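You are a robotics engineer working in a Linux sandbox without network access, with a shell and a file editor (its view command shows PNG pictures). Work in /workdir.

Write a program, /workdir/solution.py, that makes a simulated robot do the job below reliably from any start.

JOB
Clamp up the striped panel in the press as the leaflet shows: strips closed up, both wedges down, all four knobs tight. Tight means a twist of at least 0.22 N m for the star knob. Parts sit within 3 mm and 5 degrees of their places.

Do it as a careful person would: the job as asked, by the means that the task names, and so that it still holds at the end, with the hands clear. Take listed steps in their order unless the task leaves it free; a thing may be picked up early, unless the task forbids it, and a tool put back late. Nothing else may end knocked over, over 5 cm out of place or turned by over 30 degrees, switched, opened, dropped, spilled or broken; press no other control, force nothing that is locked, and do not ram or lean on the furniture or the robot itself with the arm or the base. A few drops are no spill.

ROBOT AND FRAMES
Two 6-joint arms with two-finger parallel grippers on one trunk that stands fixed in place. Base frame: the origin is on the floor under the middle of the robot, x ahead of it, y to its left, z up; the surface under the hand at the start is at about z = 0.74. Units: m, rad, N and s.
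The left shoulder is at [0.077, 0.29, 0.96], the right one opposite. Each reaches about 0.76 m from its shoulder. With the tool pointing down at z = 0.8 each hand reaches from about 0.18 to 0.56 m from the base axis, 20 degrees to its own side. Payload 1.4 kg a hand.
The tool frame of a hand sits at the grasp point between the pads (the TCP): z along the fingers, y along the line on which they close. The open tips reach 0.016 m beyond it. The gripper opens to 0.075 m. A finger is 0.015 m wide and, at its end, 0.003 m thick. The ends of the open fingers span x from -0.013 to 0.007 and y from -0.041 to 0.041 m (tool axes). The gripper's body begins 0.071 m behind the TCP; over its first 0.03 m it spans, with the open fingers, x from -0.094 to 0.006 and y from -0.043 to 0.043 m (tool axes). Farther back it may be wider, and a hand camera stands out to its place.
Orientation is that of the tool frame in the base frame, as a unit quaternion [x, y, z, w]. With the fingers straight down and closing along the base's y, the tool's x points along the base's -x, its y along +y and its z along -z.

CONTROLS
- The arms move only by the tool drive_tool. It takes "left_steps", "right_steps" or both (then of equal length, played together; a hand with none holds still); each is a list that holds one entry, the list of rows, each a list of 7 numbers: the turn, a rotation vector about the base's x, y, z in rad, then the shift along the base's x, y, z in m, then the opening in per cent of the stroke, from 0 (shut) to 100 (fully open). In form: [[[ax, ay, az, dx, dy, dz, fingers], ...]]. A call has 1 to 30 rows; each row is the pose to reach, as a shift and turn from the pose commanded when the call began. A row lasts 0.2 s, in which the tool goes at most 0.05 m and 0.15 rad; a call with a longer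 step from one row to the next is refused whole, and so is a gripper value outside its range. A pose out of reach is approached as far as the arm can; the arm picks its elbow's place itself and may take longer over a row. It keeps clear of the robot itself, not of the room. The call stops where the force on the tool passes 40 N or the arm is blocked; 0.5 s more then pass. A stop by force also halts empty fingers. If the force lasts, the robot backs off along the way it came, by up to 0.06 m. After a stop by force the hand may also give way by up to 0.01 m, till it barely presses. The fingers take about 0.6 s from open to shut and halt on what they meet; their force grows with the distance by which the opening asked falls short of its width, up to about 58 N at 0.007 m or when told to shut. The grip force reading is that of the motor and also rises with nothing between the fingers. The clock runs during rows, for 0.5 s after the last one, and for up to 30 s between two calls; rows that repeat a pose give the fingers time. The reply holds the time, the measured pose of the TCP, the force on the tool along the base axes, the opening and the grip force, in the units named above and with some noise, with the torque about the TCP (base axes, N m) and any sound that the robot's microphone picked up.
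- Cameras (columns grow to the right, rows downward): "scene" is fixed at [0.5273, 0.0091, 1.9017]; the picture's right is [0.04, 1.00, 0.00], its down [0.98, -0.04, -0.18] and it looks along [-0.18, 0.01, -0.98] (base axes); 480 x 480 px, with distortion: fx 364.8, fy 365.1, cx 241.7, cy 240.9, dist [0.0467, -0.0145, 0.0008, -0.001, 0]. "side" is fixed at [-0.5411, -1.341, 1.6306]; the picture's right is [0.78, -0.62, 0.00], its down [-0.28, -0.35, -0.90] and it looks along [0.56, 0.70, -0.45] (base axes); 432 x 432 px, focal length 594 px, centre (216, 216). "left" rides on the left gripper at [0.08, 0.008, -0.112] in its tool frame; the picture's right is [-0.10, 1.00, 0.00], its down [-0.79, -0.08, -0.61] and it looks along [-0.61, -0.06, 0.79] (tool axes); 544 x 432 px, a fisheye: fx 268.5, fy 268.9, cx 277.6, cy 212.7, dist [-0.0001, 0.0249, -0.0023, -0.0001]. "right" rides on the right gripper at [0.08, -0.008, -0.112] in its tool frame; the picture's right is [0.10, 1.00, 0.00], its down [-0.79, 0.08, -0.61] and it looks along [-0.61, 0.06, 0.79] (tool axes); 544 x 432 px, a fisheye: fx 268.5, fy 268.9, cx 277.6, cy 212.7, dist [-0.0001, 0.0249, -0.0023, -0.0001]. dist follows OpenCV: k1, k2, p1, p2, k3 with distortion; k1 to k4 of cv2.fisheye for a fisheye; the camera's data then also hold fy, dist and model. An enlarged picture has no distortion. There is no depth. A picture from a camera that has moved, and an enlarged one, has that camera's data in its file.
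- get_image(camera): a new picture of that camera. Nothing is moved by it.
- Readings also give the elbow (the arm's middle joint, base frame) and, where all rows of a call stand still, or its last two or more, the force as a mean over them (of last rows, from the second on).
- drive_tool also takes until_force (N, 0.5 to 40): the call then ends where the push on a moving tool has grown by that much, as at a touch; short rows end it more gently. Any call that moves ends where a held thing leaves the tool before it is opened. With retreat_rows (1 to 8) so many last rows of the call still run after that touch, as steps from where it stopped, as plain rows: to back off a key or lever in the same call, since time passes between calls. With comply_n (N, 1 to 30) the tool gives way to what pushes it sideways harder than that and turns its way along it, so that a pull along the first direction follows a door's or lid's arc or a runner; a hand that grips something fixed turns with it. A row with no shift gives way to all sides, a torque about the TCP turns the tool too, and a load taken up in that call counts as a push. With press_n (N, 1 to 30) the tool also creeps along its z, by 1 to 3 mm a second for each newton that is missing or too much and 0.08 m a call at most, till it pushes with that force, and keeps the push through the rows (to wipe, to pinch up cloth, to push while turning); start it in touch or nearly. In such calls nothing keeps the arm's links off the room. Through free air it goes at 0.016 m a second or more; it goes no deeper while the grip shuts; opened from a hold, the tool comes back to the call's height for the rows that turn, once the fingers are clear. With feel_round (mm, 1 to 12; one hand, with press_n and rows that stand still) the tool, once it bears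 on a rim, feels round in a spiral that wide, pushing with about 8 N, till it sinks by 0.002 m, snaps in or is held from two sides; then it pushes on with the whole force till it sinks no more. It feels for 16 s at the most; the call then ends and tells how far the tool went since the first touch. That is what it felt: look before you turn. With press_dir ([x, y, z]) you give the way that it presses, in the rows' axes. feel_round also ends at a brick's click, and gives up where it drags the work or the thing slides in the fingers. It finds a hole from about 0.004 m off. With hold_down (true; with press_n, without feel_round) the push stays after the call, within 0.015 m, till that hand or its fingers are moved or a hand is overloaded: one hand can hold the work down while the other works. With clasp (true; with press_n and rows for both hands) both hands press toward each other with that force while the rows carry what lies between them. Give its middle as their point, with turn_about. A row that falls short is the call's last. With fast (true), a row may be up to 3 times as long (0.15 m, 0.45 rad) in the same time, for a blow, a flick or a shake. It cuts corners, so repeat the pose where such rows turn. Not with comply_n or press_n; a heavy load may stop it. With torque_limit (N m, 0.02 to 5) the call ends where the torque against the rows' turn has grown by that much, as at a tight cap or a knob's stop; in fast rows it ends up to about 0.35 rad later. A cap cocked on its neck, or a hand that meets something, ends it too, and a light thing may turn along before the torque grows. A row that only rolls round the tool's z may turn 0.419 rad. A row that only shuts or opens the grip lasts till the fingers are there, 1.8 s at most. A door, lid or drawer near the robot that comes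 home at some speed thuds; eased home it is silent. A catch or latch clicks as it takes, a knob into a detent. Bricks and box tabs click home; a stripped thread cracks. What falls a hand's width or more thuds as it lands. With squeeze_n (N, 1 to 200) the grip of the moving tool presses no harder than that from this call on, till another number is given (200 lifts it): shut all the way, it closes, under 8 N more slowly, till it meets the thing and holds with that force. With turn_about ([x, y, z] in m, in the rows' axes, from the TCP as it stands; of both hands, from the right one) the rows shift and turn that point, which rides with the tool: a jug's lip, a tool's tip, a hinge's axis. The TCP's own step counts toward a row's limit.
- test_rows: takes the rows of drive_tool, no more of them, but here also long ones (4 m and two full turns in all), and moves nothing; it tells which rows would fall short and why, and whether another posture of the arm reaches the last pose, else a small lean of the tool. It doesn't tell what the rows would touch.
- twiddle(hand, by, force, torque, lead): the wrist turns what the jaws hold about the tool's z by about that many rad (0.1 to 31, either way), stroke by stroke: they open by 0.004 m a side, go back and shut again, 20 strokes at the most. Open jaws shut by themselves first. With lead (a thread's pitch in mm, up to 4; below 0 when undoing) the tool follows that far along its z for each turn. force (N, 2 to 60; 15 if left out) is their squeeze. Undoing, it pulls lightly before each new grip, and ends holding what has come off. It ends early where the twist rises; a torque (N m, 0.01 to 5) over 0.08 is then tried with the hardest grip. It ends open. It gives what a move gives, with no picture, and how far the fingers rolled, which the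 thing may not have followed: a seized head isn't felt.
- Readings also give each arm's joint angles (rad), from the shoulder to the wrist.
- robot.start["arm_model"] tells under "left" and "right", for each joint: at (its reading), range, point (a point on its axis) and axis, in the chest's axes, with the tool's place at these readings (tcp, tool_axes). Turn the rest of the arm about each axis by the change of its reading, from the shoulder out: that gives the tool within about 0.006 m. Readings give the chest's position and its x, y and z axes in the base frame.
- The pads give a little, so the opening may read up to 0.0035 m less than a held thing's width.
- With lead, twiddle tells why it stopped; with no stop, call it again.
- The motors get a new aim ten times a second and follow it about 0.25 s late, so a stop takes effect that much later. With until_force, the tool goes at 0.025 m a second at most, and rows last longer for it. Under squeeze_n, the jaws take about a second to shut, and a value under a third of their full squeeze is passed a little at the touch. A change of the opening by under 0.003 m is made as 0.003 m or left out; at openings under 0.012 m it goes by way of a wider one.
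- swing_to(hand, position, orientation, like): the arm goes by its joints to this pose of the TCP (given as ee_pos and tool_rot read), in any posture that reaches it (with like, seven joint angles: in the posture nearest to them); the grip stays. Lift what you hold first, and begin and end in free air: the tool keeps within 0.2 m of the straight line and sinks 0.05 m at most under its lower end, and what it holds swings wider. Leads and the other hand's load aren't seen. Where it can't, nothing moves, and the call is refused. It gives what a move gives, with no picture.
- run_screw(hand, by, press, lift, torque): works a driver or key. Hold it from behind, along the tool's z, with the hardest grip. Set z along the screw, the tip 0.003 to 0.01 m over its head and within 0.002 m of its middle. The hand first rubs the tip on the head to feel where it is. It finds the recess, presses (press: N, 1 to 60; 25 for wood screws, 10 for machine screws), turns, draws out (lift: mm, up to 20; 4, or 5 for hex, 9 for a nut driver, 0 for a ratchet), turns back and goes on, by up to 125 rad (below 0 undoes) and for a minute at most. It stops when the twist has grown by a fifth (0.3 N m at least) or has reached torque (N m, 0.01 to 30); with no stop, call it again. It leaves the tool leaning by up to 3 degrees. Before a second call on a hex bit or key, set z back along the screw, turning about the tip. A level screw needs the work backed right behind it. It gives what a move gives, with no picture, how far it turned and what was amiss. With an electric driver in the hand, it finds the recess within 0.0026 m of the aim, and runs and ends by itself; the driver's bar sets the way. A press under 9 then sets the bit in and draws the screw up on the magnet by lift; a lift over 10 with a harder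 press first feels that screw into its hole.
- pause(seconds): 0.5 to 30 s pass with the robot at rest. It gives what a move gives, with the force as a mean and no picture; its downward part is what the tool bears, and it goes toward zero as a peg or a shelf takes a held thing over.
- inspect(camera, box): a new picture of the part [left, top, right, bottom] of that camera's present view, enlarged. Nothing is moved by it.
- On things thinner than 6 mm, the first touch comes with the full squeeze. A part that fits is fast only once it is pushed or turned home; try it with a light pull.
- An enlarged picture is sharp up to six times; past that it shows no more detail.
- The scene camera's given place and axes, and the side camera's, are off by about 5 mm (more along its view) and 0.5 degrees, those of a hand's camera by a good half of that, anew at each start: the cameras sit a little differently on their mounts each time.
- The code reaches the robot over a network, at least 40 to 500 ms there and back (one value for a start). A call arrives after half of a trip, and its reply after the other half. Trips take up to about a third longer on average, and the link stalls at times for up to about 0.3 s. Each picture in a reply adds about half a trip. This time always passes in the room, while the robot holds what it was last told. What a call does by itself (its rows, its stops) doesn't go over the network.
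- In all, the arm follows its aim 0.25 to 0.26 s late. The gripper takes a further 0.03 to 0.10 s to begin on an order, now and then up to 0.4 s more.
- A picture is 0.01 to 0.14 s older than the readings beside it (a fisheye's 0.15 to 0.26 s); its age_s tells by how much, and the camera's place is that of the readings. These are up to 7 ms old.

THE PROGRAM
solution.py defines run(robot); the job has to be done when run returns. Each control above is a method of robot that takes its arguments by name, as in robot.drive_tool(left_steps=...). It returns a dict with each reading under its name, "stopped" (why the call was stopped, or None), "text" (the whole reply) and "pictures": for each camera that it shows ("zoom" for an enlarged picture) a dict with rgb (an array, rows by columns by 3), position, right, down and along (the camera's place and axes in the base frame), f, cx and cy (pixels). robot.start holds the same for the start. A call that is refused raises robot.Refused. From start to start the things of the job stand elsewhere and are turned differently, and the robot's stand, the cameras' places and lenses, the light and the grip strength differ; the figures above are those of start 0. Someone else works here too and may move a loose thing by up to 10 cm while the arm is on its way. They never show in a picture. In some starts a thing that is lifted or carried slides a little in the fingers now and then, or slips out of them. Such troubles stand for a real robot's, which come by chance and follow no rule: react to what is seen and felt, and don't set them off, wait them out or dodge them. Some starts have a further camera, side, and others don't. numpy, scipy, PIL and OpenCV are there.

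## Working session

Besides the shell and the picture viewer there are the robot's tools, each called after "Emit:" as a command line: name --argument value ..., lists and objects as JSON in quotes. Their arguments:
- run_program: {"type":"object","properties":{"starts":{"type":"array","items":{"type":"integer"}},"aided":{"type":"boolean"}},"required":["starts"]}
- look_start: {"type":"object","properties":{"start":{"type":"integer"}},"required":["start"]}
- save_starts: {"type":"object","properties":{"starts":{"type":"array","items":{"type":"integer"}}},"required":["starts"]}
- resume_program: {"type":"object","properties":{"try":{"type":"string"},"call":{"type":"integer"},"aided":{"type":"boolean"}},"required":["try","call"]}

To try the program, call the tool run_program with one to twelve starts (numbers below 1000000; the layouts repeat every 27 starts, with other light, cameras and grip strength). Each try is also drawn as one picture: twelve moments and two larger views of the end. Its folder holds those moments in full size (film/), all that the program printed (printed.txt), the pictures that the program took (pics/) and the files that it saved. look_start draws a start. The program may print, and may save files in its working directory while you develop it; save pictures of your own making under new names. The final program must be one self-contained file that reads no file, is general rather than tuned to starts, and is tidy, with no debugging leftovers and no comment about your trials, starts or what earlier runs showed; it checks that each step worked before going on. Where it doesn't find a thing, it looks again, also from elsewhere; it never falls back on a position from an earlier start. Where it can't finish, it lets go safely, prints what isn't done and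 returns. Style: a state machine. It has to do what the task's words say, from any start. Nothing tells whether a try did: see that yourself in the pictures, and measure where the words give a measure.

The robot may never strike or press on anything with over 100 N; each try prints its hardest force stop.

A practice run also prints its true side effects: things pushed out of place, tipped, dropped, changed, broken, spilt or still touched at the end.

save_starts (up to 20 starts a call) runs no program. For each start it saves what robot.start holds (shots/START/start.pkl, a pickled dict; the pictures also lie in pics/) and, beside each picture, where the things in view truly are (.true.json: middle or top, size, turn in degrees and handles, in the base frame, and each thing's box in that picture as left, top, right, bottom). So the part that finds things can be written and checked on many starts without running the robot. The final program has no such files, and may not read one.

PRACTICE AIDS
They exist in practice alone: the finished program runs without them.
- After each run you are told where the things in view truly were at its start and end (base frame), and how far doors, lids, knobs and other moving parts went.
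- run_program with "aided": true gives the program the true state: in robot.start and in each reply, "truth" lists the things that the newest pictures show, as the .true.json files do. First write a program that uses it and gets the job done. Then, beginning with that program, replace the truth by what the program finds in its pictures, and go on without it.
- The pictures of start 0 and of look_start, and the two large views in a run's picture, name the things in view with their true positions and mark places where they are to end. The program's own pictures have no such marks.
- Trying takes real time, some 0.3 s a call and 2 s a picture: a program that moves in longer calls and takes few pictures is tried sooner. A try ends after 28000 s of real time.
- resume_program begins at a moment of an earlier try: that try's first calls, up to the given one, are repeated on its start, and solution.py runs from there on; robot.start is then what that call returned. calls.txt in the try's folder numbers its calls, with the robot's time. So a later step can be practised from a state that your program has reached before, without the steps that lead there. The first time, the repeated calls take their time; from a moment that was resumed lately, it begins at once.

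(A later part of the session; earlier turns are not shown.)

```bash
cd /workdir && grep -v "guess\|^move\|^  pic" runs/055_start298/notes.txt | tail -75 | cut -c1-230
```

```text
  search 0.032 0.0 [522.34  24.84 772.  ] 141.4629 0.7176 0.032
  search 0.032 1.6 [561.81  36.66 786.  ] 251.5041 0.2306 0.0409
  search 0.05 0.0 [541.89 -32.25 790.  ] 298.0 0.5537 0.3818
  search 0.05 1.6 [585.76 -13.88 804.  ] 313.8693 0.6867 0.0281
STATE LAY_STRIP 336 669.1
  still moving [ 0.05 -0.04 -1.08] 1.3039
  retry narrow walnut 0.0263 0.0066
  on edge? narrow walnut 0.4488 0.005
   -> 0.4488 0.005 0.0
   aslant -> 0.4488 0.005 [21.62  0.62  0.    0.    0.    0.56]
look left agree 0.8353 cam [-0.19 -0.81 -0.22 -1.2   0.38  0.83] [('press', 272, 0.78, 0.0), ('wide ash', 135, 0.98, 0.74), ('narrow walnut', 118, 0.97, 0.64), ('narrow ash', 104, 1.0, 1.0), ('wide walnut', 61, 1.0, 1.0), ('narrow
TROUBLE the narrow walnut is not where it was expected
STATE RECOVER 344 706.5
STATE SURVEY 346 706.5
SURVEY [('press', 0), ('leaflet', 0), ('bar', 1.9), ('wide ash', 1.9), ('bar', 1.9), ('knob', 1.7), ('knob', 1.7), ('knob', 1.6), ('wedge', 2.0), ('wedge', 1.9), ('knob', 1.5), ('stranger', 0), ('stranger', 0), ('stranger', 0), ('
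MISSING ['narrow walnut'] 
STATE SEARCH 358 717.7
SURVEY [('press', 0), ('leaflet', 0), ('bar', 1.9), ('wide ash', 1.9), ('bar', 1.9), ('knob', 1.7), ('knob', 1.7), ('knob', 1.6), ('wedge', 2.0), ('wedge', 1.9), ('knob', 1.6), ('stranger', 0), ('stranger', 0), ('stranger', 0), ('
MISSING ['narrow walnut'] 
look right agree 0.9801 cam [-0.05  0.21 -0.25  0.69  0.59  0.03] [('press', 315, 0.96, 0.0), ('wide ash', 133, 0.99, 0.98), ('narrow walnut', 108, 1.0, 1.0), ('narrow ash', 91, 1.0, 1.0), ('wide walnut', 74, 1.0, 1.0), ('narrow a
  search 0 0.0 [627.61  45.67 740.  ] 60.5112 0.894 0.5076
  search 0 1.6 [656.07 -41.15 754.  ] 293.4928 0.7312 0.2031
  search 0.032 0.0 [522.19  21.93 772.  ] 141.218 0.7129 0.0111
  search 0.032 1.6 [565.73  36.47 786.  ] 248.7872 0.2452 0.0366
  search 0.05 0.0 [541.85 -25.85 790.  ] 306.9683 0.5082 0.022
  search 0.05 1.6 [585.25 -18.36 804.  ] 315.327 0.6492 0.1246
STATE LAY_STRIP 371 765.5
  retry narrow walnut 0.0256 0.0068
  on edge? narrow walnut 0.4385 0.0989
   -> 0.4385 0.0989 0.0
   aslant -> 0.4385 0.0989 [20.48  3.27  0.    0.    0.    1.45]
look left agree 0.8317 cam [-0.04  0.03 -0.18 -0.09  0.08 -0.32] [('press', 279, 0.77, 0.0), ('wide ash', 136, 0.97, 0.76), ('narrow walnut', 122, 0.94, 0.72), ('narrow ash', 107, 1.0, 1.0), ('wide walnut', 80, 1.0, 1.0), ('narrow
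TROUBLE the narrow walnut is not where it was expected
STATE RECOVER 378 801.7
STATE SURVEY 380 801.7
SURVEY [('press', 0), ('leaflet', 0), ('bar', 1.9), ('bar', 1.9), ('wide ash', 1.9), ('knob', 1.7), ('knob', 1.7), ('knob', 1.6), ('knob', 1.6), ('wedge', 2.0), ('wedge', 1.9), ('stranger', 0), ('stranger', 0), ('stranger', 0), ('
MISSING ['narrow walnut'] 
STATE SEARCH 392 812.8
SURVEY [('press', 0), ('leaflet', 0), ('bar', 1.9), ('wide ash', 1.9), ('bar', 1.9), ('knob', 1.7), ('knob', 1.7), ('knob', 1.6), ('knob', 1.6), ('wedge', 2.0), ('wedge', 1.9), ('stranger', 0), ('stranger', 0), ('stranger', 0), ('
MISSING ['narrow walnut'] 
look right agree 0.9865 cam [ 0.07 -0.03 -0.07  0.17 -0.14 -0.13] [('press', 312, 0.98, 0.0), ('wide ash', 131, 0.98, 0.94), ('narrow walnut', 106, 1.0, 1.0), ('narrow ash', 89, 1.0, 1.0), ('wide walnut', 73, 1.0, 1.0), ('narrow a
  search 0 0.0 [626.78  45.2  740.  ] 61.261 0.8954 0.5104
  search 0 1.6 [672.38  55.11 754.  ] 265.1805 0.8369 0.6951
  search 0.032 0.0 [522.16  25.35 772.  ] 141.5475 0.7114 0.0527
  search 0.032 1.6 [563.57  37.26 786.  ] 250.1748 0.2318 0.0426
  search 0.05 0.0 [541.79 -32.13 790.  ] 297.0 0.5589 0.4019
  search 0.05 1.6 [585.51 -34.65 804.  ] 315.0 0.7524 0.1485
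STATE LAY_STRIP 405 844.3
  retry narrow walnut 0.4223 0.0202
  on edge? narrow walnut 0.4223 0.0202
   -> 0.4223 0.0202 1.5708
   aslant -> 0.73 0.3982 [  15.78   -0.07   16.04  -25.93 -349.99  -22.3 ]
look left agree 0.8641 cam [ 0.32 -0.56  0.04 -1.63 -0.36  1.07] [('press', 237, 0.88, 0.0), ('wide ash', 121, 1.0, 1.0), ('narrow walnut', 97, 1.0, 1.0), ('narrow ash', 43, 1.0, 1.0), ('narrow walnut', 300, 0.73, 0.4)]
FETCH narrow walnut left lean 0.72  cost 8.9903 0 [0.68 0.06 0.76] 0.0 direct
  retry narrow walnut 0.2794 0.0012
  on edge? narrow walnut 0.6093 0.2979
   -> 0.6093 0.2979 0.3509
   aslant -> 0.6093 0.2979 [  22.34   -5.97   16.04  -27.09 -349.9    22.51]
look left agree 0.7817 cam [-0.06  0.3   0.06  0.66  0.98  0.3 ] [('press', 458, 0.7, 0.0), ('wide ash', 54, 0.98, 0.95), ('narrow walnut', 56, 0.98, 0.89), ('narrow ash', 69, 0.96, 0.59), ('wide walnut', 77, 0.97, 0.88), ('narrow
pick narrow walnut seen off [19.26 -5.71  0.    0.   -0.   19.33] 0.45
TROUBLE a narrow walnut has been moved
STATE RECOVER 416 891.4
STATE SURVEY 418 891.4
SURVEY [('press', 0), ('leaflet', 0), ('bar', 1.9), ('bar', 1.9), ('wide ash', 1.8), ('knob', 1.7), ('knob', 1.6), ('knob', 1.6), ('wedge', 2.0), ('wedge', 1.9), ('knob', 1.4), ('stranger', 0), ('stranger', 0), ('stranger', 0), ('
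MISSING [] 
STATE LAY_STRIP 430 903.0
FETCH narrow walnut left lean 0.0 rough cost 27.272 0 [0.7  0.05 0.76] 0.0 (array([0.47, 0.2 , 0.74]), 0.0)
  still moving [-0.8  -0.13 -1.61] 0.9263
  retry narrow walnut 0.5059 0.2097
  on edge? narrow walnut 0.5059 0.2097
   -> 0.807 0.7208 0.0
look left agree 0.8244 cam [ 0.45 -0.1  -0.02  0.21 -0.51  0.38] [('press', 166, 0.79, 0.0), ('wide ash', 51, 0.96, 0.9), ('narrow walnut', 114, 0.81, 0.72)]
pick narrow walnut seen off [ -3.36   0.21 -16.04  22.26 350.24   4.77] 0.76
TROUBLE no way to bring a narrow walnut to its place
STATE GIVE_UP 435 937.1
```

```bash
cd /workdir && cat src/f_cell.py
```

```text
# ---------------------------------------------------------------- picking and carrying

PAD = np.array([0, 0, 0.008])
LEANS = (0.15, 0.3, 0.0, 0.45, -0.15, 0.6, 0.72, -0.3, 0.84, 0.93, 0.99, 1.05, 1.11, 1.15, 1.19, 1.22)
BACK_LEANS = (-0.45, -0.6)
TILTS = (0, 0.14, -0.14, 0.28, -0.28, 0.42, -0.42)
KNOB_WIDTH, PINCH, EMPTY = 0.035, 0.023, 0.012
MEASURED = {"press", *WEIGHT}
SLIP = loose([0.002, 0.0005, 0.002], [0.02, 0.04, 0.012])
# How much wider than the thing the fingers open, the gap that the hand keeps from all else, and what that costs.
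TAKING = [(0.016, 0.003, 0), (0.011, 0.0025, 2.5), (0.008, 0.0012, 4)]
BRUSHING = [(0.008, -0.0006, 8), (0.008, -0.002, 30)]
LEAVING = [(0.007, 0.002, 0), (0.003, 0.001, 2)]
# By how much a new grip has to be handier at the goal for it to be worth setting the thing down on the way.
DETOUR = 4
CLOSE = [190, 90, 370, 270]
# How a long part may lie on top of another thing: its turn, and the height of its lowest point.
ASLANT = [(0 * X, STRIP_HEIGHT)] + [(way * turn, 0) for turn in (0.45 * X, 0.07 * Y, 0.15 * Y, 0.25 * Y) for way in (1, -1)]
# A long part that is rolled this far off its edge falls flat.
TIPPING = 0.87


def likeness(kind, rest):
    """How many turns about the vertical leave the part alike."""
    return 1 if rest.tilt > 0 else {"knob": 24, "wedge": 1, "wide ash": 1}.get(kind, 2)


def pad_pose(point, heading, lean):
    """The tool's pose that puts the middle of the fingertips at the point."""
    R = tool_axes(heading, lean)
    return Pose(point - R @ PAD, R)


class Grip:
    """A way to hold a thing in that rest: the tool's poses in its frame, one for each turn that leaves the thing alike.

    A rough grip serves only to bring the thing to a handier spot.
    """

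    def __init__(self, kind, rest, point, heading, lean, cost, rough=False):
        self.tools = [rest.inv @ turn @ pad_pose(np.array(point), heading, lean) for turn in all_round((0, 0, 0), [Pose()], likeness(kind, rest))]
        self.cost, self.rough = cost + 0.5 * (LEANS + BACK_LEANS).index(lean), rough
        self.lean = lean  #D
        self.width = KNOB_WIDTH if kind == "knob" and rest.tilt == 0 else np.ptp(SHAPES[kind].corners @ self.tools[0].R[:, 1])


def upright_grips(kind):
    def short(by, heading, height):
        return -by * np.cos(heading), -by * np.sin(heading), height

    if kind == "knob":
        holds = [((0, 0, 0.0145), 0, 0), (short(0.003, 0, 0.017), 0, 10, True), (short(0.006, 0, 0.018), 0, 20, True)]
    elif kind == "wedge":
        holds = [((0, 0, 0.042), k * np.pi / 2, 9 * (k % 2)) for k in range(4)]
        holds += [(short(by, heading, height), heading, cost + 20 * abs(wrap(heading, np.pi / 2)), True) for heading in np.arange(64) * np.pi / 32
                  for by, height, cost in ((0, 0.043, 12), (0.004, 0.043, 16), (0.008, 0.044, 20), (0, 0.048, 28), (0.006, 0.048, 30), (0.009, 0.049, 36))]
    else:
        end, headings = SHAPES[kind].high[0], (0, np.pi)[:3 - likeness(kind, Pose())]
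        holds = [(short(end - by, heading, 0.012), heading, cost) for heading in headings for by, cost in ((0.087, 0), (0.069, 1.5), (0.051, 4))]
        holds += [(short(by * end, heading, height), heading, 10 + 8 * abs(by) + cost, True)
                  for heading in headings for by in (0.9, 0.75, 0, -0.3, -0.6, -0.75, -0.9) for height, cost in ((0.012, 0), (0.018, 8))]
    return [Grip(kind, Pose(), point, heading, lean, *terms) for point, heading, *terms in holds for lean in LEANS]


def edge_grips(kind, rest):
    """A long part on its edge is held by its top, which leaves room to lean it over."""
    end, top = SHAPES[kind].high[:2] * [1, 2]
    return [Grip(kind, rest, (by * end, 0, top - 0.003), heading, lean, 8 * by ** 2 + 10 * rough, rough)
            for heading in (0, np.pi) for by in np.arange(-3, 4) * 0.3 for lean in LEANS[:8] for rough in (False, True)]


def toppled_grips(kind, rest):
    """A grip is rough unless its jaws close along the line that the part has tipped over and its lean allows tipping it back."""
    grips = [Grip(kind, rest, (0, 0, height), way * np.pi / 2, lean, 5, True) for way, lean, height in product((1, -1), LEANS, (0.014, 0.019))]
    for cost, height in enumerate((0.0155,) if kind == "knob" else (0.039, 0.0225, 0.006)):
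        point = rest(height * Z)
        for way, lean, above in product((1, -1), LEANS + BACK_LEANS, (0, 0.004)):
            rough = not min(BACK_LEANS) <= lean + way * min(rest.tilt, np.pi / 2) <= max(LEANS)
            grips.append(Grip(kind, rest, (*point[:2], max(point[2], 0.012) + above), np.arccos(way), lean, cost + 500 * above, rough))
    return grips


def grips_for(kind, rest):
    grips = upright_grips(kind) if rest.tilt == 0 else toppled_grips(kind, rest) if kind in TOPPLED else edge_grips(kind, rest)
    return sorted(grips, key=lambda grip: grip.cost)


GRIPS = {kind: {rest: grips_for(kind, rest) for rest in RESTS[kind]} for kind in WEIGHT}


class Hold:
    """A grip as a hand can apply it to a thing at one pose: the tool's pose on the thing, and the one it comes in with."""

    def __init__(self, hand, grip, pose, tool, taking, opening, cost):
        self.hand, self.grip, self.pose, self.tool, self.taking, self.opening = hand, grip, pose, tool, taking, opening
        self.cost, self.total = cost, cost + grip.cost


class Cell:
    """The bench with what is known to be on it, and the two hands that work there."""

    def __init__(self, robot):
        self.robot = robot
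        self.hands = [Hand(robot, name) for name in SIDE]
        self.survey, self.things, self.press, self.wary = Survey(robot), [], None, True

    def lying_about(self):
        return [thing for thing in self.things if all(thing is not hand.held for hand in self.hands)]

    # ---- looking through a hand

    def look(self, hand, doubts=None, zoom=None, strict=True):
        """Match a picture from the hand to the things; correct their places, the grasp and the arm's errors.

        The things named in the doubts, and the held one, are searched for more widely if they fit poorly.
        A picture that fits poorly as a whole corrects nothing; in a strict look the held thing has to be seen.
        """
        hand.settle()
        views = [hand.picture()] + ([hand.picture(zoom)] if zoom else [])
        camera, spread = hand.camera_spread()
        tool, doubts = hand.tool, dict(doubts or {})
        items = {thing: Item(thing.shape, thing.pose, doubts.get(thing, thing.doubt), measured=thing.kind in MEASURED)
                 for thing in self.lying_about() if np.linalg.norm(thing.middle - camera.p) < 0.28 + thing.shape.radius}
        if hand.held:
            pose = tool @ hand.grasp
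            slip = np.block([[tool.R, skew(tool(PAD) - pose.p) @ tool.R], [np.zeros((3, 3)), tool.R]])
            doubts[hand.held] = slip @ hand.slip
            items[hand.held] = Item(hand.held.shape, pose, doubts[hand.held], rides=True)
        fingers = Item(hand_shape(hand.width), tool, rides=True, measured=False)
        match = Match(views, camera, spread, [*items.values(), fingers]).search()
        for thing, doubt in doubts.items():
            if items[thing].seen > 10:
                self.reconsider(match, thing, items[thing], doubt)
        note("look", hand.name, "agree", match.agree, "cam", camera.twist_to(match.camera) * 1e3, [(t.kind, round(i.seen), round(float(i.agree), 2), round(float(i.firm), 2)) for t, i in items.items() if i.seen > 10])  #D
        DEV.show(match)  #D
        fits = sum(item.seen * (item.agree - 0.45) for item in items.values() if not item.rides and item.seen > 10) >= 0
        if fits:
            hand.learn(match)
        for thing, item in items.items():
            item.found = item.seen > 10 and item.agree > 0.45 and (fits or item.rides)
            if item.found and item.rides:
                note("  grasp change", hand.grasp.twist_to(tool.inv @ item.pose) * 1e3)  #D
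                hand.grasp = tool.inv @ item.pose
            elif item.found and (thing in doubts or not thing.settled):
                thing.pose, thing.sighted = item.pose, thing.sighted or item.seen > 50
        if hand.held and (hand.width < EMPTY or strict and not (fits and items[hand.held].found)):
            raise Trouble(f"the {hand.held.kind} is not seen in the fingers")
        return match, items

    def reconsider(self, match, thing, item, doubt):
        """Try other poses for a thing that fits poorly or may have fallen: farther off, in another rest, or aslant."""
        margin = 0.03 if thing.toppled else 0.12
        if thing.kind in TOPPLED and not thing.examined:
            if thing.kind == "wedge" and not thing.toppled:
                match.retry(item, [item.pose @ Pose.flat(0, 0, 0, k * np.pi / 2) for k in (1, 2, 3)], doubt * 0.5)
            if thing.toppled or item.quality < 0.6:
                note("  any rest", thing.kind, item.agree, item.firm)  #D
                match.retry(item, all_round(thing.place, RESTS[thing.kind]), lying(0.004, 0.25), margin)
        if item.agree < 0.55 or item.firm < 0.25 and not (item.rides and thing.kind == "wedge"):
            note("  retry", thing.kind, item.agree, item.firm)  #D
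            widest = doubt[:, np.linalg.norm(doubt[:3], axis=0).argmax()]
            match.retry(item, [item.start.nudged(k * widest) for k in (0, -2, 2)], doubt * (5 if item.rides else 2))
        if thing.kind not in TOPPLED and not item.rides and np.abs(self.press.pose.inv(thing.middle)[:2]).max() > 0.1:
            level = Pose.flat(*thing.middle[:2], BENCH, thing.pose.yaw)
            if thing.toppled or item.quality < 0.6:
                note("  on edge?", thing.kind, item.agree, item.firm)  #D
                match.retry(item, [level @ rest for rest in RESTS[thing.kind]], lying(0.005, 0.02), margin)
                note("   ->", item.agree, item.firm, item.pose.tilt)  #D
            if item.quality < 0.55:
                spread = np.kron(np.eye(2), level.R) @ loose(0.004, [0.15, 0.03, 0.02])
                match.retry(item, [level @ grounded(thing.shape, rot(turn)).shifted(up * Z) for turn, up in ASLANT], spread, 0.15)
                note("   aslant ->", item.agree, item.firm, level.twist_to(item.pose) * 1e3)  #D

    def measure(self, hand, thing, doubt, zoom=None):
        """Look for the thing through the hand and correct its pose."""
        match, items = self.look(hand, {thing: doubt}, zoom)
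        thing.misses = 0 if items[thing].found else thing.misses + 1
        if thing.misses:
            raise Trouble(f"the {thing.kind} is not where it was expected")
        return match, items

    def view(self, place, height):
        """Bring a hand with open fingers to where its camera looks down on the place; gives that hand, if one can."""
        for lean, back in ((0.15, 0), (0.45, 0.02), (0.72, 0.05), (0.93, 0.08), (1.05, 0.12)):
            for hand, aside in product(sorted(self.hands, key=lambda hand: -hand.side * place[1]), (0, 0.4, -0.4)):
                heading = bearing(hand.side, place) + aside
                tool = pad_pose(place + height * Z - back * rot(heading * Z)[:, 0], heading, lean)
                if self.reaches(hand, tool) and self.clearance(tool, STROKE) > 0.015:
                    hand.opening = STROKE
                    self.travel(hand, tool)
                    return hand
        return None

    def sight(self, thing, doubt):
        """Examine a thing from above, where nothing hides it."""
        hand = self.view(thing.place, 0.11)
        if hand is None:
            raise Trouble(f"no hand can look at a {thing.kind}")
        self.measure(hand, thing, lying(doubt, 0.003 / thing.shape.radius), hand.box_round(thing.middle, 150))
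        thing.examined = True

    def search(self, kind, near):
        """Look over the bench through the hands, from that point outward, for a part that the scene camera misses."""
        shape, places = SHAPES[kind], self.press.pose(np.array([[x, y, 0] for x in (-0.1, 0.1) for y in np.arange(-0.48, 0.5, 0.16)]))
        for place in sorted(places, key=lambda place: np.linalg.norm(place - near)):
            hand = self.view(place, 0.17)
            if hand is None:
                continue
            match, _ = self.look(hand)
            rivals = []
            for level in (0, RUNNER_TOP, PANEL_TOP):
                points = place + grid(0.13, 0.1, 0.003) + level * Z
                inside, borne = (np.any([thing.holds(points + h * Z) for thing in self.things], 0) for h in (0.005, -0.005))
                shifts = points[~inside & (borne | (level == 0))] - place
                for rest in RESTS[kind] if len(shifts) else ():
                    pose = sweep(match.views[0], match.camera, shape, all_round(place, [rest], int(1000 * shape.radius)), shifts)
                    rivals.append(Item(shape, pose, lying(0.003, 0.003 / shape.radius)))
                    others = [Item(item.shape, item.frame @ item.local, measured=False) for item in match.items]
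                    Match(match.views, match.camera, FIXED, [rivals[-1]] + others).search(2, 480)
                    note("  search", level, round(rest.tilt, 1), rivals[-1].pose.p * 1e3, rivals[-1].seen, rivals[-1].agree, rivals[-1].firm)  #D
            best = max(rivals, key=lambda item: item.quality * min(item.seen / 40, 1), default=None)
            if best and best.seen > 25 and best.agree > 0.7 and best.quality > 0.55:
                return Thing(kind, best.pose)
        raise Trouble(f"a {kind} is not to be found")

    # ---- keeping clear

    @staticmethod
    def bodies(tool, width, held, grasp):
        return [(hand_shape(round(width, 3)), tool)] + ([(held.shape, tool @ grasp)] if held else [])

    def clearance(self, tool, width, held=None, grasp=None, ignore=(), beyond=0.02):
        """The least gap from the hand, and from what it holds, to the bench and the things on it."""
        bodies = self.bodies(tool, width, held, grasp)
        things = [thing for thing in self.lying_about() if thing is not held and thing not in ignore]
        gaps = [thing.gap(shape, pose, beyond) for shape, pose in bodies for thing in things]
        return min([beyond] + gaps + [pose(shape.corners)[:, 2].min() - BENCH for shape, pose in bodies])

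    def raised(self, hand, pose, height):
        """The pose lifted by the height, and drawn toward the shoulder if the arm needs that."""
        inward = unit((shoulder(hand.side) - pose.p) * [1, 1, 0])
        for back in (0, 0.1, 0.3, 0.6, 1.0):
            above = pose.shifted(height * (Z + back * inward))
            if hand.solve(above, -0.02) is not None:
                return above
        return None

    def route(self, hand, goal):
        """Joint angles up, across and down to the goal: well clear of everything, but for its two ends."""
        start, width = hand.tool, hand.width if hand.held else hand.opening

        def gaps(q):
            return self.clearance(hand.tool_at(q), width, hand.held, hand.grasp), hand.trunk_gap(q, hand.held, hand.grasp)
< truncated lines 256-331 >
...ing.rest], self.hands):
            if len(holds) == most and grip.cost + 1 > holds[-1].total:
                break
            if hold := self.find_hold(hand, thing, thing.pose, grip, True):
                holds = sorted(holds + [hold], key=lambda hold: hold.total)[:most]
        return holds

    def plan(self, things, goals):
        """The next carry (thing, hold, hold at its end) toward one of the goals: straight there, or to a spot for a new grip."""
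        grips = GRIPS[things[0].kind][things[0].rest]
        ends = [end for hand in self.hands for grip in grips if not grip.rough
                and (end := next(filter(None, (self.find_hold(hand, things[0], goal, grip, False) for goal in goals)), None))]

        def best(thing, pose, ends):
            """The cheapest (cost, hold, end) that takes the thing at the pose with the hand and grip of one of the ends."""
            found = (np.inf, None, None)
            for end in sorted(ends, key=lambda end: end.total):
                if end.total < found[0] and (hold := self.find_hold(end.hand, thing, pose, end.grip, True)):
                    found = min(found, (end.total + hold.cost, hold, end), key=lambda e: e[0])
            return found

        (_, hold, end), thing = min(((best(thing, thing.pose, ends), thing) for thing in things), key=lambda e: e[0][0])
        handy = DETOUR + min((other.total for other in ends), default=0)
        if hold and end.total < handy:
            return thing, hold, end
        options = [(hold.cost + 2 * (end.total - DETOUR), 0, thing, hold, end)] if hold else []
        for thing in things:
            holds, found = self.best_holds(thing), 0
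            for spot in self.free_spots(thing, thing.rest) if holds else ():
                first = next(((hold, end) for hold in holds if (end := self.find_hold(hold.hand, thing, spot, hold.grip, False))), None)
                onward = best(thing, spot, ends)[0] if first else np.inf
                if onward < np.inf:
                    hold, end = first
                    cost = hold.total + end.cost + 2 * onward + 10 * np.linalg.norm(spot.p - thing.pose.p)
                    options.append((cost, len(options), thing, hold, end))
                    if (found := found + (onward < handy)) == 6:
                        break
        return min(options)[2:] if options else None

    def free_spots(self, thing, rest):
        """Poses in that rest on the bench: the roomy ones, nearest first, and then tight ones where the thing is now."""
        others = [other for other in self.lying_about() if other is not thing]
        places = sorted((np.array([x, y, BENCH]) for x in np.arange(0.27, 0.63, 0.05) for y in np.arange(-0.45, 0.46, 0.05)),
                        key=lambda place: np.linalg.norm(place - thing.pose.p) + 0.7 * np.linalg.norm(place - self.press.pose.p))
        yaws = np.arange(0, 2 * np.pi / likeness(thing.kind, rest) - 0.01, np.pi / 4)
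        here = Pose.flat(*thing.middle[:2], BENCH, (thing.pose @ thing.rest.inv).yaw)
        shifts = sorted(product(np.arange(-3, 4) * 0.05, np.arange(-4, 5) * 0.012, [0]), key=np.linalg.norm)
        for level, room in [(Pose.flat(*place, yaw), 0.025) for place in places for yaw in yaws] + [(here @ Pose(d), 0.008) for d in shifts]:
            spot = level @ rest
            corners = spot(thing.shape.corners)
            if (depth_in(corners, self.survey.mat).min() > 0.02 and corners[:, 0].min() > 0.2
                    and all(other.gap(thing.shape, spot, room) >= room for other in others)):
                yield spot

    def pick(self, thing, hold):
        """Look at the thing from just above and take it; false if it lies otherwise than the hold was planned for."""
        hand, planned, rest, blind = hold.hand, thing.pose, thing.rest, hold.grip.rough and thing.kind in TOPPLED
        hand.opening = hold.opening
        self.travel(hand, (planned @ hold.taking).shifted(0.035 * Z))
        _, items = self.look(hand) if blind else self.measure(hand, thing, lying(0.003, 0.002 / thing.shape.radius))
        thing.examined = True
        if thing.rest is not rest:
            return False
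        if thing.kind == "knob" and not thing.toppled:
            back = Pose(R=thing.pose.R.T @ planned.R)
            hold.tool, hold.taking, planned = back @ hold.tool, back @ hold.taking, planned @ back.inv
        note("pick", thing.kind, "seen off", planned.twist_to(thing.pose) * 1e3, round(items[thing].quality, 2))  #D
        tool = thing.pose @ hold.taking
        for other, item in items.items():
            odd = item.quality < 0.48 if other is thing and not blind else item.seen > 60 and item.agree < 0.25
            if self.wary and odd and other.gap(hand_shape(hand.width), tool, 0.08) < 0.08:
                self.wary = False
                raise Trouble(f"a {other.kind} has been moved")
        change = planned.twist_to(thing.pose)
        if np.linalg.norm(change[:3]) > 0.01 or np.linalg.norm(change[3:]) > 0.3 or hand.solve(tool, -0.03) is None:
            return False
        hand.move(tool.shifted(0.02 * Z), tool.shifted(0.008 * Z))
        hand.arrive(tool, tool.shifted(0.008 * Z))
        hand.set_opening(0)
        note("gripped", thing.kind, hand.width, hold.grip.width, "off", tool.inv(hand.tool.p) * 1e3)  #D
        if abs(hand.width - hold.grip.width + 0.0015) > (0.012 if hold.grip.rough or thing.toppled else 0.0035):
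            raise Trouble(f"the fingers missed the {thing.kind}")
        grasp = hand.tool.inv @ thing.pose
        hand.held, hand.grasp = thing, Pose(grasp.p * [1, 0, 1] + hold.tool.inv.p * Y, hold.tool.inv.R)
        hand.slip = np.c_[SLIP, np.r_[0, 0, 0, 0.2 * hold.tool.R[2]]] if blind or thing.kind == "knob" else SLIP
        self.wary, thing.settled = True, False
        self.rise(hand, 0.025)
        if self.look(hand, zoom=CLOSE if thing.kind in TOPPLED else None, strict=False)[1][thing].agree > 0.7:
            hand.slip = 0.4 * hand.slip
        return True

    def release(self, hand, spare=0.010):
        hand.held.pose = hand.tool @ hand.grasp
        hand.held = None
        hand.set_opening(hand.width + spare)

    def hover(self, hand, pose, zoom=None):
        """Bring the held thing to the pose and see how it lies in the fingers; go on until the two agree."""
        thing = hand.held
        for _ in range(4):
            self.travel(hand, pose @ hand.grasp.inv)
            if not self.look(hand, zoom=zoom, strict=False)[1][thing].found:
                self.rise(hand, 0.02)
                self.look(hand, zoom=zoom)
            elif np.linalg.norm((hand.tool @ hand.grasp)(thing.shape.corners) - pose(thing.shape.corners), axis=1).max() < 0.008:
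                return
        raise Trouble(f"the {thing.kind} does not come to lie over its place")

    def set_down(self, hand, spot):
        """Set the held thing on the bench; from under one that leans there, the lower finger is drawn out sideways."""
        def level(pose):
            return spot.nudged(spot.twist_to(pose) * [1, 1, 0, 0, 0, 1])

        thing = hand.held
        self.travel(hand, spot.shifted(0.015 * Z) @ hand.grasp.inv)
        self.look(hand, zoom=CLOSE if thing.kind in TOPPLED else None, strict=False)
        aim = level(hand.tool @ hand.grasp)
        hand.move(*[aim.shifted(h * Z) @ hand.grasp.inv for h in (0.008, -0.001)], step=0.004, learn=0)
        self.release(hand, 0.02 if thing.kind in TOPPLED else 0.01)
        thing.pose, thing.sighted, thing.examined = level(thing.pose), False, False
        if thing.kind not in TOPPLED and (spot @ thing.rest.inv).tilt > 0.5:
            hand.move(hand.tool.shifted(0.022 * spot.R[:, 1]), step=0.005, learn=0)
            thing.pose, thing.groove_known = Pose.flat(*(thing.middle + 0.008 * spot.R[:, 1])[:2], BENCH, thing.pose.yaw), False
        self.rise(hand, 0.035)

    def put_aside(self, hand):
        """Stand the held thing on the nearest free spot that the hand can reach with it."""
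        thing = hand.held
        thing.pose = hand.tool @ hand.grasp
        for spot in self.free_spots(thing, thing.rest):
            for place in (spot @ turn for turn in all_round((0, 0, 0), [Pose()], likeness(thing.kind, thing.rest))):
                tool = place @ hand.grasp.inv
                if hand.solve(tool, 0.15) is not None and self.reaches(hand, tool) and self.clearance(tool.shifted(0.005 * Z), hand.width + 0.012) > 0.002:
                    return self.set_down(hand, place)
        drop = next(h for h in np.arange(0, 0.5, 0.002) if self.clearance(hand.tool.shifted(-h * Z), hand.width, thing, hand.grasp) < 0.001)
        hand.move(hand.tool.shifted(-drop * Z), learn=0)
        self.release(hand)

    def find_groove(self, strip):
        """Look at a long side of a wide ash strip, and turn its frame so that the groove lies at -y."""
        along = np.arange(-0.11, 0.11, 0.002)
        for offset, side in ((0.15, 1), (0.15, -1), (0.09, 1), (0.09, -1), (0.22, 1), (0.22, -1)):
            face = np.array([[(x, side * strip.shape.high[1], z) for x in along] for z in (0.0035, 0.0075, 0.009, 0.0105, 0.0148)])
            point = strip.pose((0, side * offset, 0.075))
            stands = ((hand, pad_pose(point + 0.03 * unit((point - shoulder(hand.side)) * [1, 1, 0]), heading, lean))
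                      for lean in (0.15, 0.45, 0.72) for hand in sorted(self.hands, key=lambda hand: -hand.side * point[1])
                      for heading in wrap(strip.pose.yaw, np.pi) + np.array([0, np.pi]))
            hand, tool = next(((hand, tool) for hand, tool in stands
                               if self.reaches(hand, tool) and self.clearance(tool, STROKE) > 0.015), (None, None))
            if hand is None:
                continue
            hand.opening = STROKE
            self.travel(hand, tool)
            match, items = self.measure(hand, strip, lying(0.003, 0.02), hand.box_round(strip.middle, 200))
            if strip.toppled:
                return
            shade = match.brightness(items[strip].local(face))
            shade = shade[:, ~np.isnan(shade).any(0)]
            note("GROOVE", side, offset, shade.shape[1], np.median(shade, 1) if shade.size else None, np.degrees(strip.pose.yaw), strip.pose.p)  #D
            if shade.shape[1] > 30:
                groove = np.median(shade[1:4].min(0) / shade[[0, 4]].mean(0))
                note("  ratio", groove)  #D
                if not 0.85 < groove < 0.9:
                    if (groove < 0.85) == (side > 0):
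                        strip.pose = strip.pose @ Pose.flat(0, 0, 0, np.pi)
                    strip.groove_known = True
                    return
        raise Trouble("the groove of a wide ash strip cannot be seen")

    def draw_in(self, knob):
        """With the hand on its side, pinch the near rim of a knob that stands too far off for a grip, and draw it nearer."""
        hand = min(self.hands, key=lambda hand: np.linalg.norm(knob.pose.p - shoulder(hand.side)))

        def pinch(aside, lean, roll):
            """The tool's pose with its lower finger under the star, and the level way in which it points."""
            heading = bearing(hand.side, knob.pose.p) + aside
            R, ahead = tool_axes(heading, lean) @ rot(roll * Z), rot(heading * Z)[:, 0]
            return Pose(knob.pose(0.016 * Z) - 0.008 * ahead - 0.016 * R[:, 2], R), ahead

        def fits(tool, ahead):
            way = [tool.shifted(-back * ahead) for back in (0, 0.03, 0.06, 0.09)]
            return all(self.reaches(hand, tool) and self.clearance(tool, PINCH, ignore=[knob]) > 0.001 for tool in way)

        stand = next((stand for stand in product((0, 0.2, -0.2, 0.4, -0.4), (1.2, 1.1), (np.pi / 2, -np.pi / 2)) if fits(*pinch(*stand))), None)
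        if stand is None:
            raise Trouble("a knob is out of reach")
        (tool, ahead), hand.opening = pinch(*stand), PINCH
        note("DRAW", stand, hand.solve(tool))  #D
        self.travel(hand, tool.shifted(0.015 * Z - 0.03 * ahead))
        for above in (0.004, 0.001):
            self.measure(hand, knob, lying(0.002, 0.1), hand.box_round(knob.middle, 180))
            tool, ahead = pinch(*stand)
            hand.move(tool.shifted(above * Z - 0.018 * ahead), step=0.004)
        hand.arrive(tool, tool.shifted(above * Z - 0.018 * ahead))
        hand.set_opening(0)
        note("pinched", hand.width, tool.inv(hand.tool.p) * 1e3)  #D
        self.look(hand, zoom=CLOSE)  #D
        if hand.width > 0.005:
            hand.move(tool.shifted(0.006 * Z - 0.01 * ahead), tool.shifted(0.006 * Z - 0.055 * ahead), tool.shifted(-0.06 * ahead), learn=0)
            knob.pose = knob.pose.shifted(-0.06 * ahead)
        hand.set_opening(PINCH)
        self.look(hand, zoom=CLOSE)  #D
        hand.move(hand.tool.shifted(0.002 * Z - 0.03 * ahead))
        knob.sighted = knob.examined = False
        self.sight(knob, 0.005)

    def next_carry(self, things, goal):
        """A carry toward the goal for one of the things, or else one that helps a toppled thing up."""
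        standing = [thing for thing in things if not thing.toppled]
        carry = self.plan(standing, [goal]) if standing else None
        thing = next((thing for thing in things if thing.toppled), None)
        if carry or thing is None:
            return carry
        turns = [-min(thing.rest.tilt, np.pi / 2) * Y] if thing.kind in TOPPLED else [TIPPING * X, -TIPPING * X]
        return self.plan([thing], [spot for turn in turns for spot in self.free_spots(thing, grounded(thing.shape, rot(turn) @ thing.rest.R))])

    def fetch(self, things, goal):
        """Take one of the things so that it can go to the goal; gives the hand and the thing's pose there."""
        for _ in range(12):
            for thing in things:
                if thing.kind == "wide ash" and not thing.groove_known and not thing.toppled:
                    self.find_groove(thing)
            carry = self.next_carry(things, goal)
            thing, hold, end = carry or (things[0], None, None)
            if not thing.examined and (carry is None or hold.grip.rough or thing.toppled):
                self.sight(thing, 0.003)
            elif carry is None and thing.kind == "knob" and not thing.toppled:
                self.draw_in(thing)
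            elif carry is None:
                break
            else:
                note("FETCH", thing.kind, hold.hand.name, "lean", hold.grip.lean, "rough" * hold.grip.rough, "cost", hold.cost, end.cost, thing.pose.p, round(thing.rest.tilt, 1), "direct" if end.pose is goal else (end.pose.p, round(end.pose.tilt, 1)))  #D
                if self.pick(thing, hold):
                    there = end.pose @ end.tool @ hold.tool.inv
                    if end.pose is goal:
                        return hold.hand, there
                    self.set_down(hold.hand, there)
                    things = [thing]
        raise Trouble(f"no way to bring a {things[0].kind} to its place")
```

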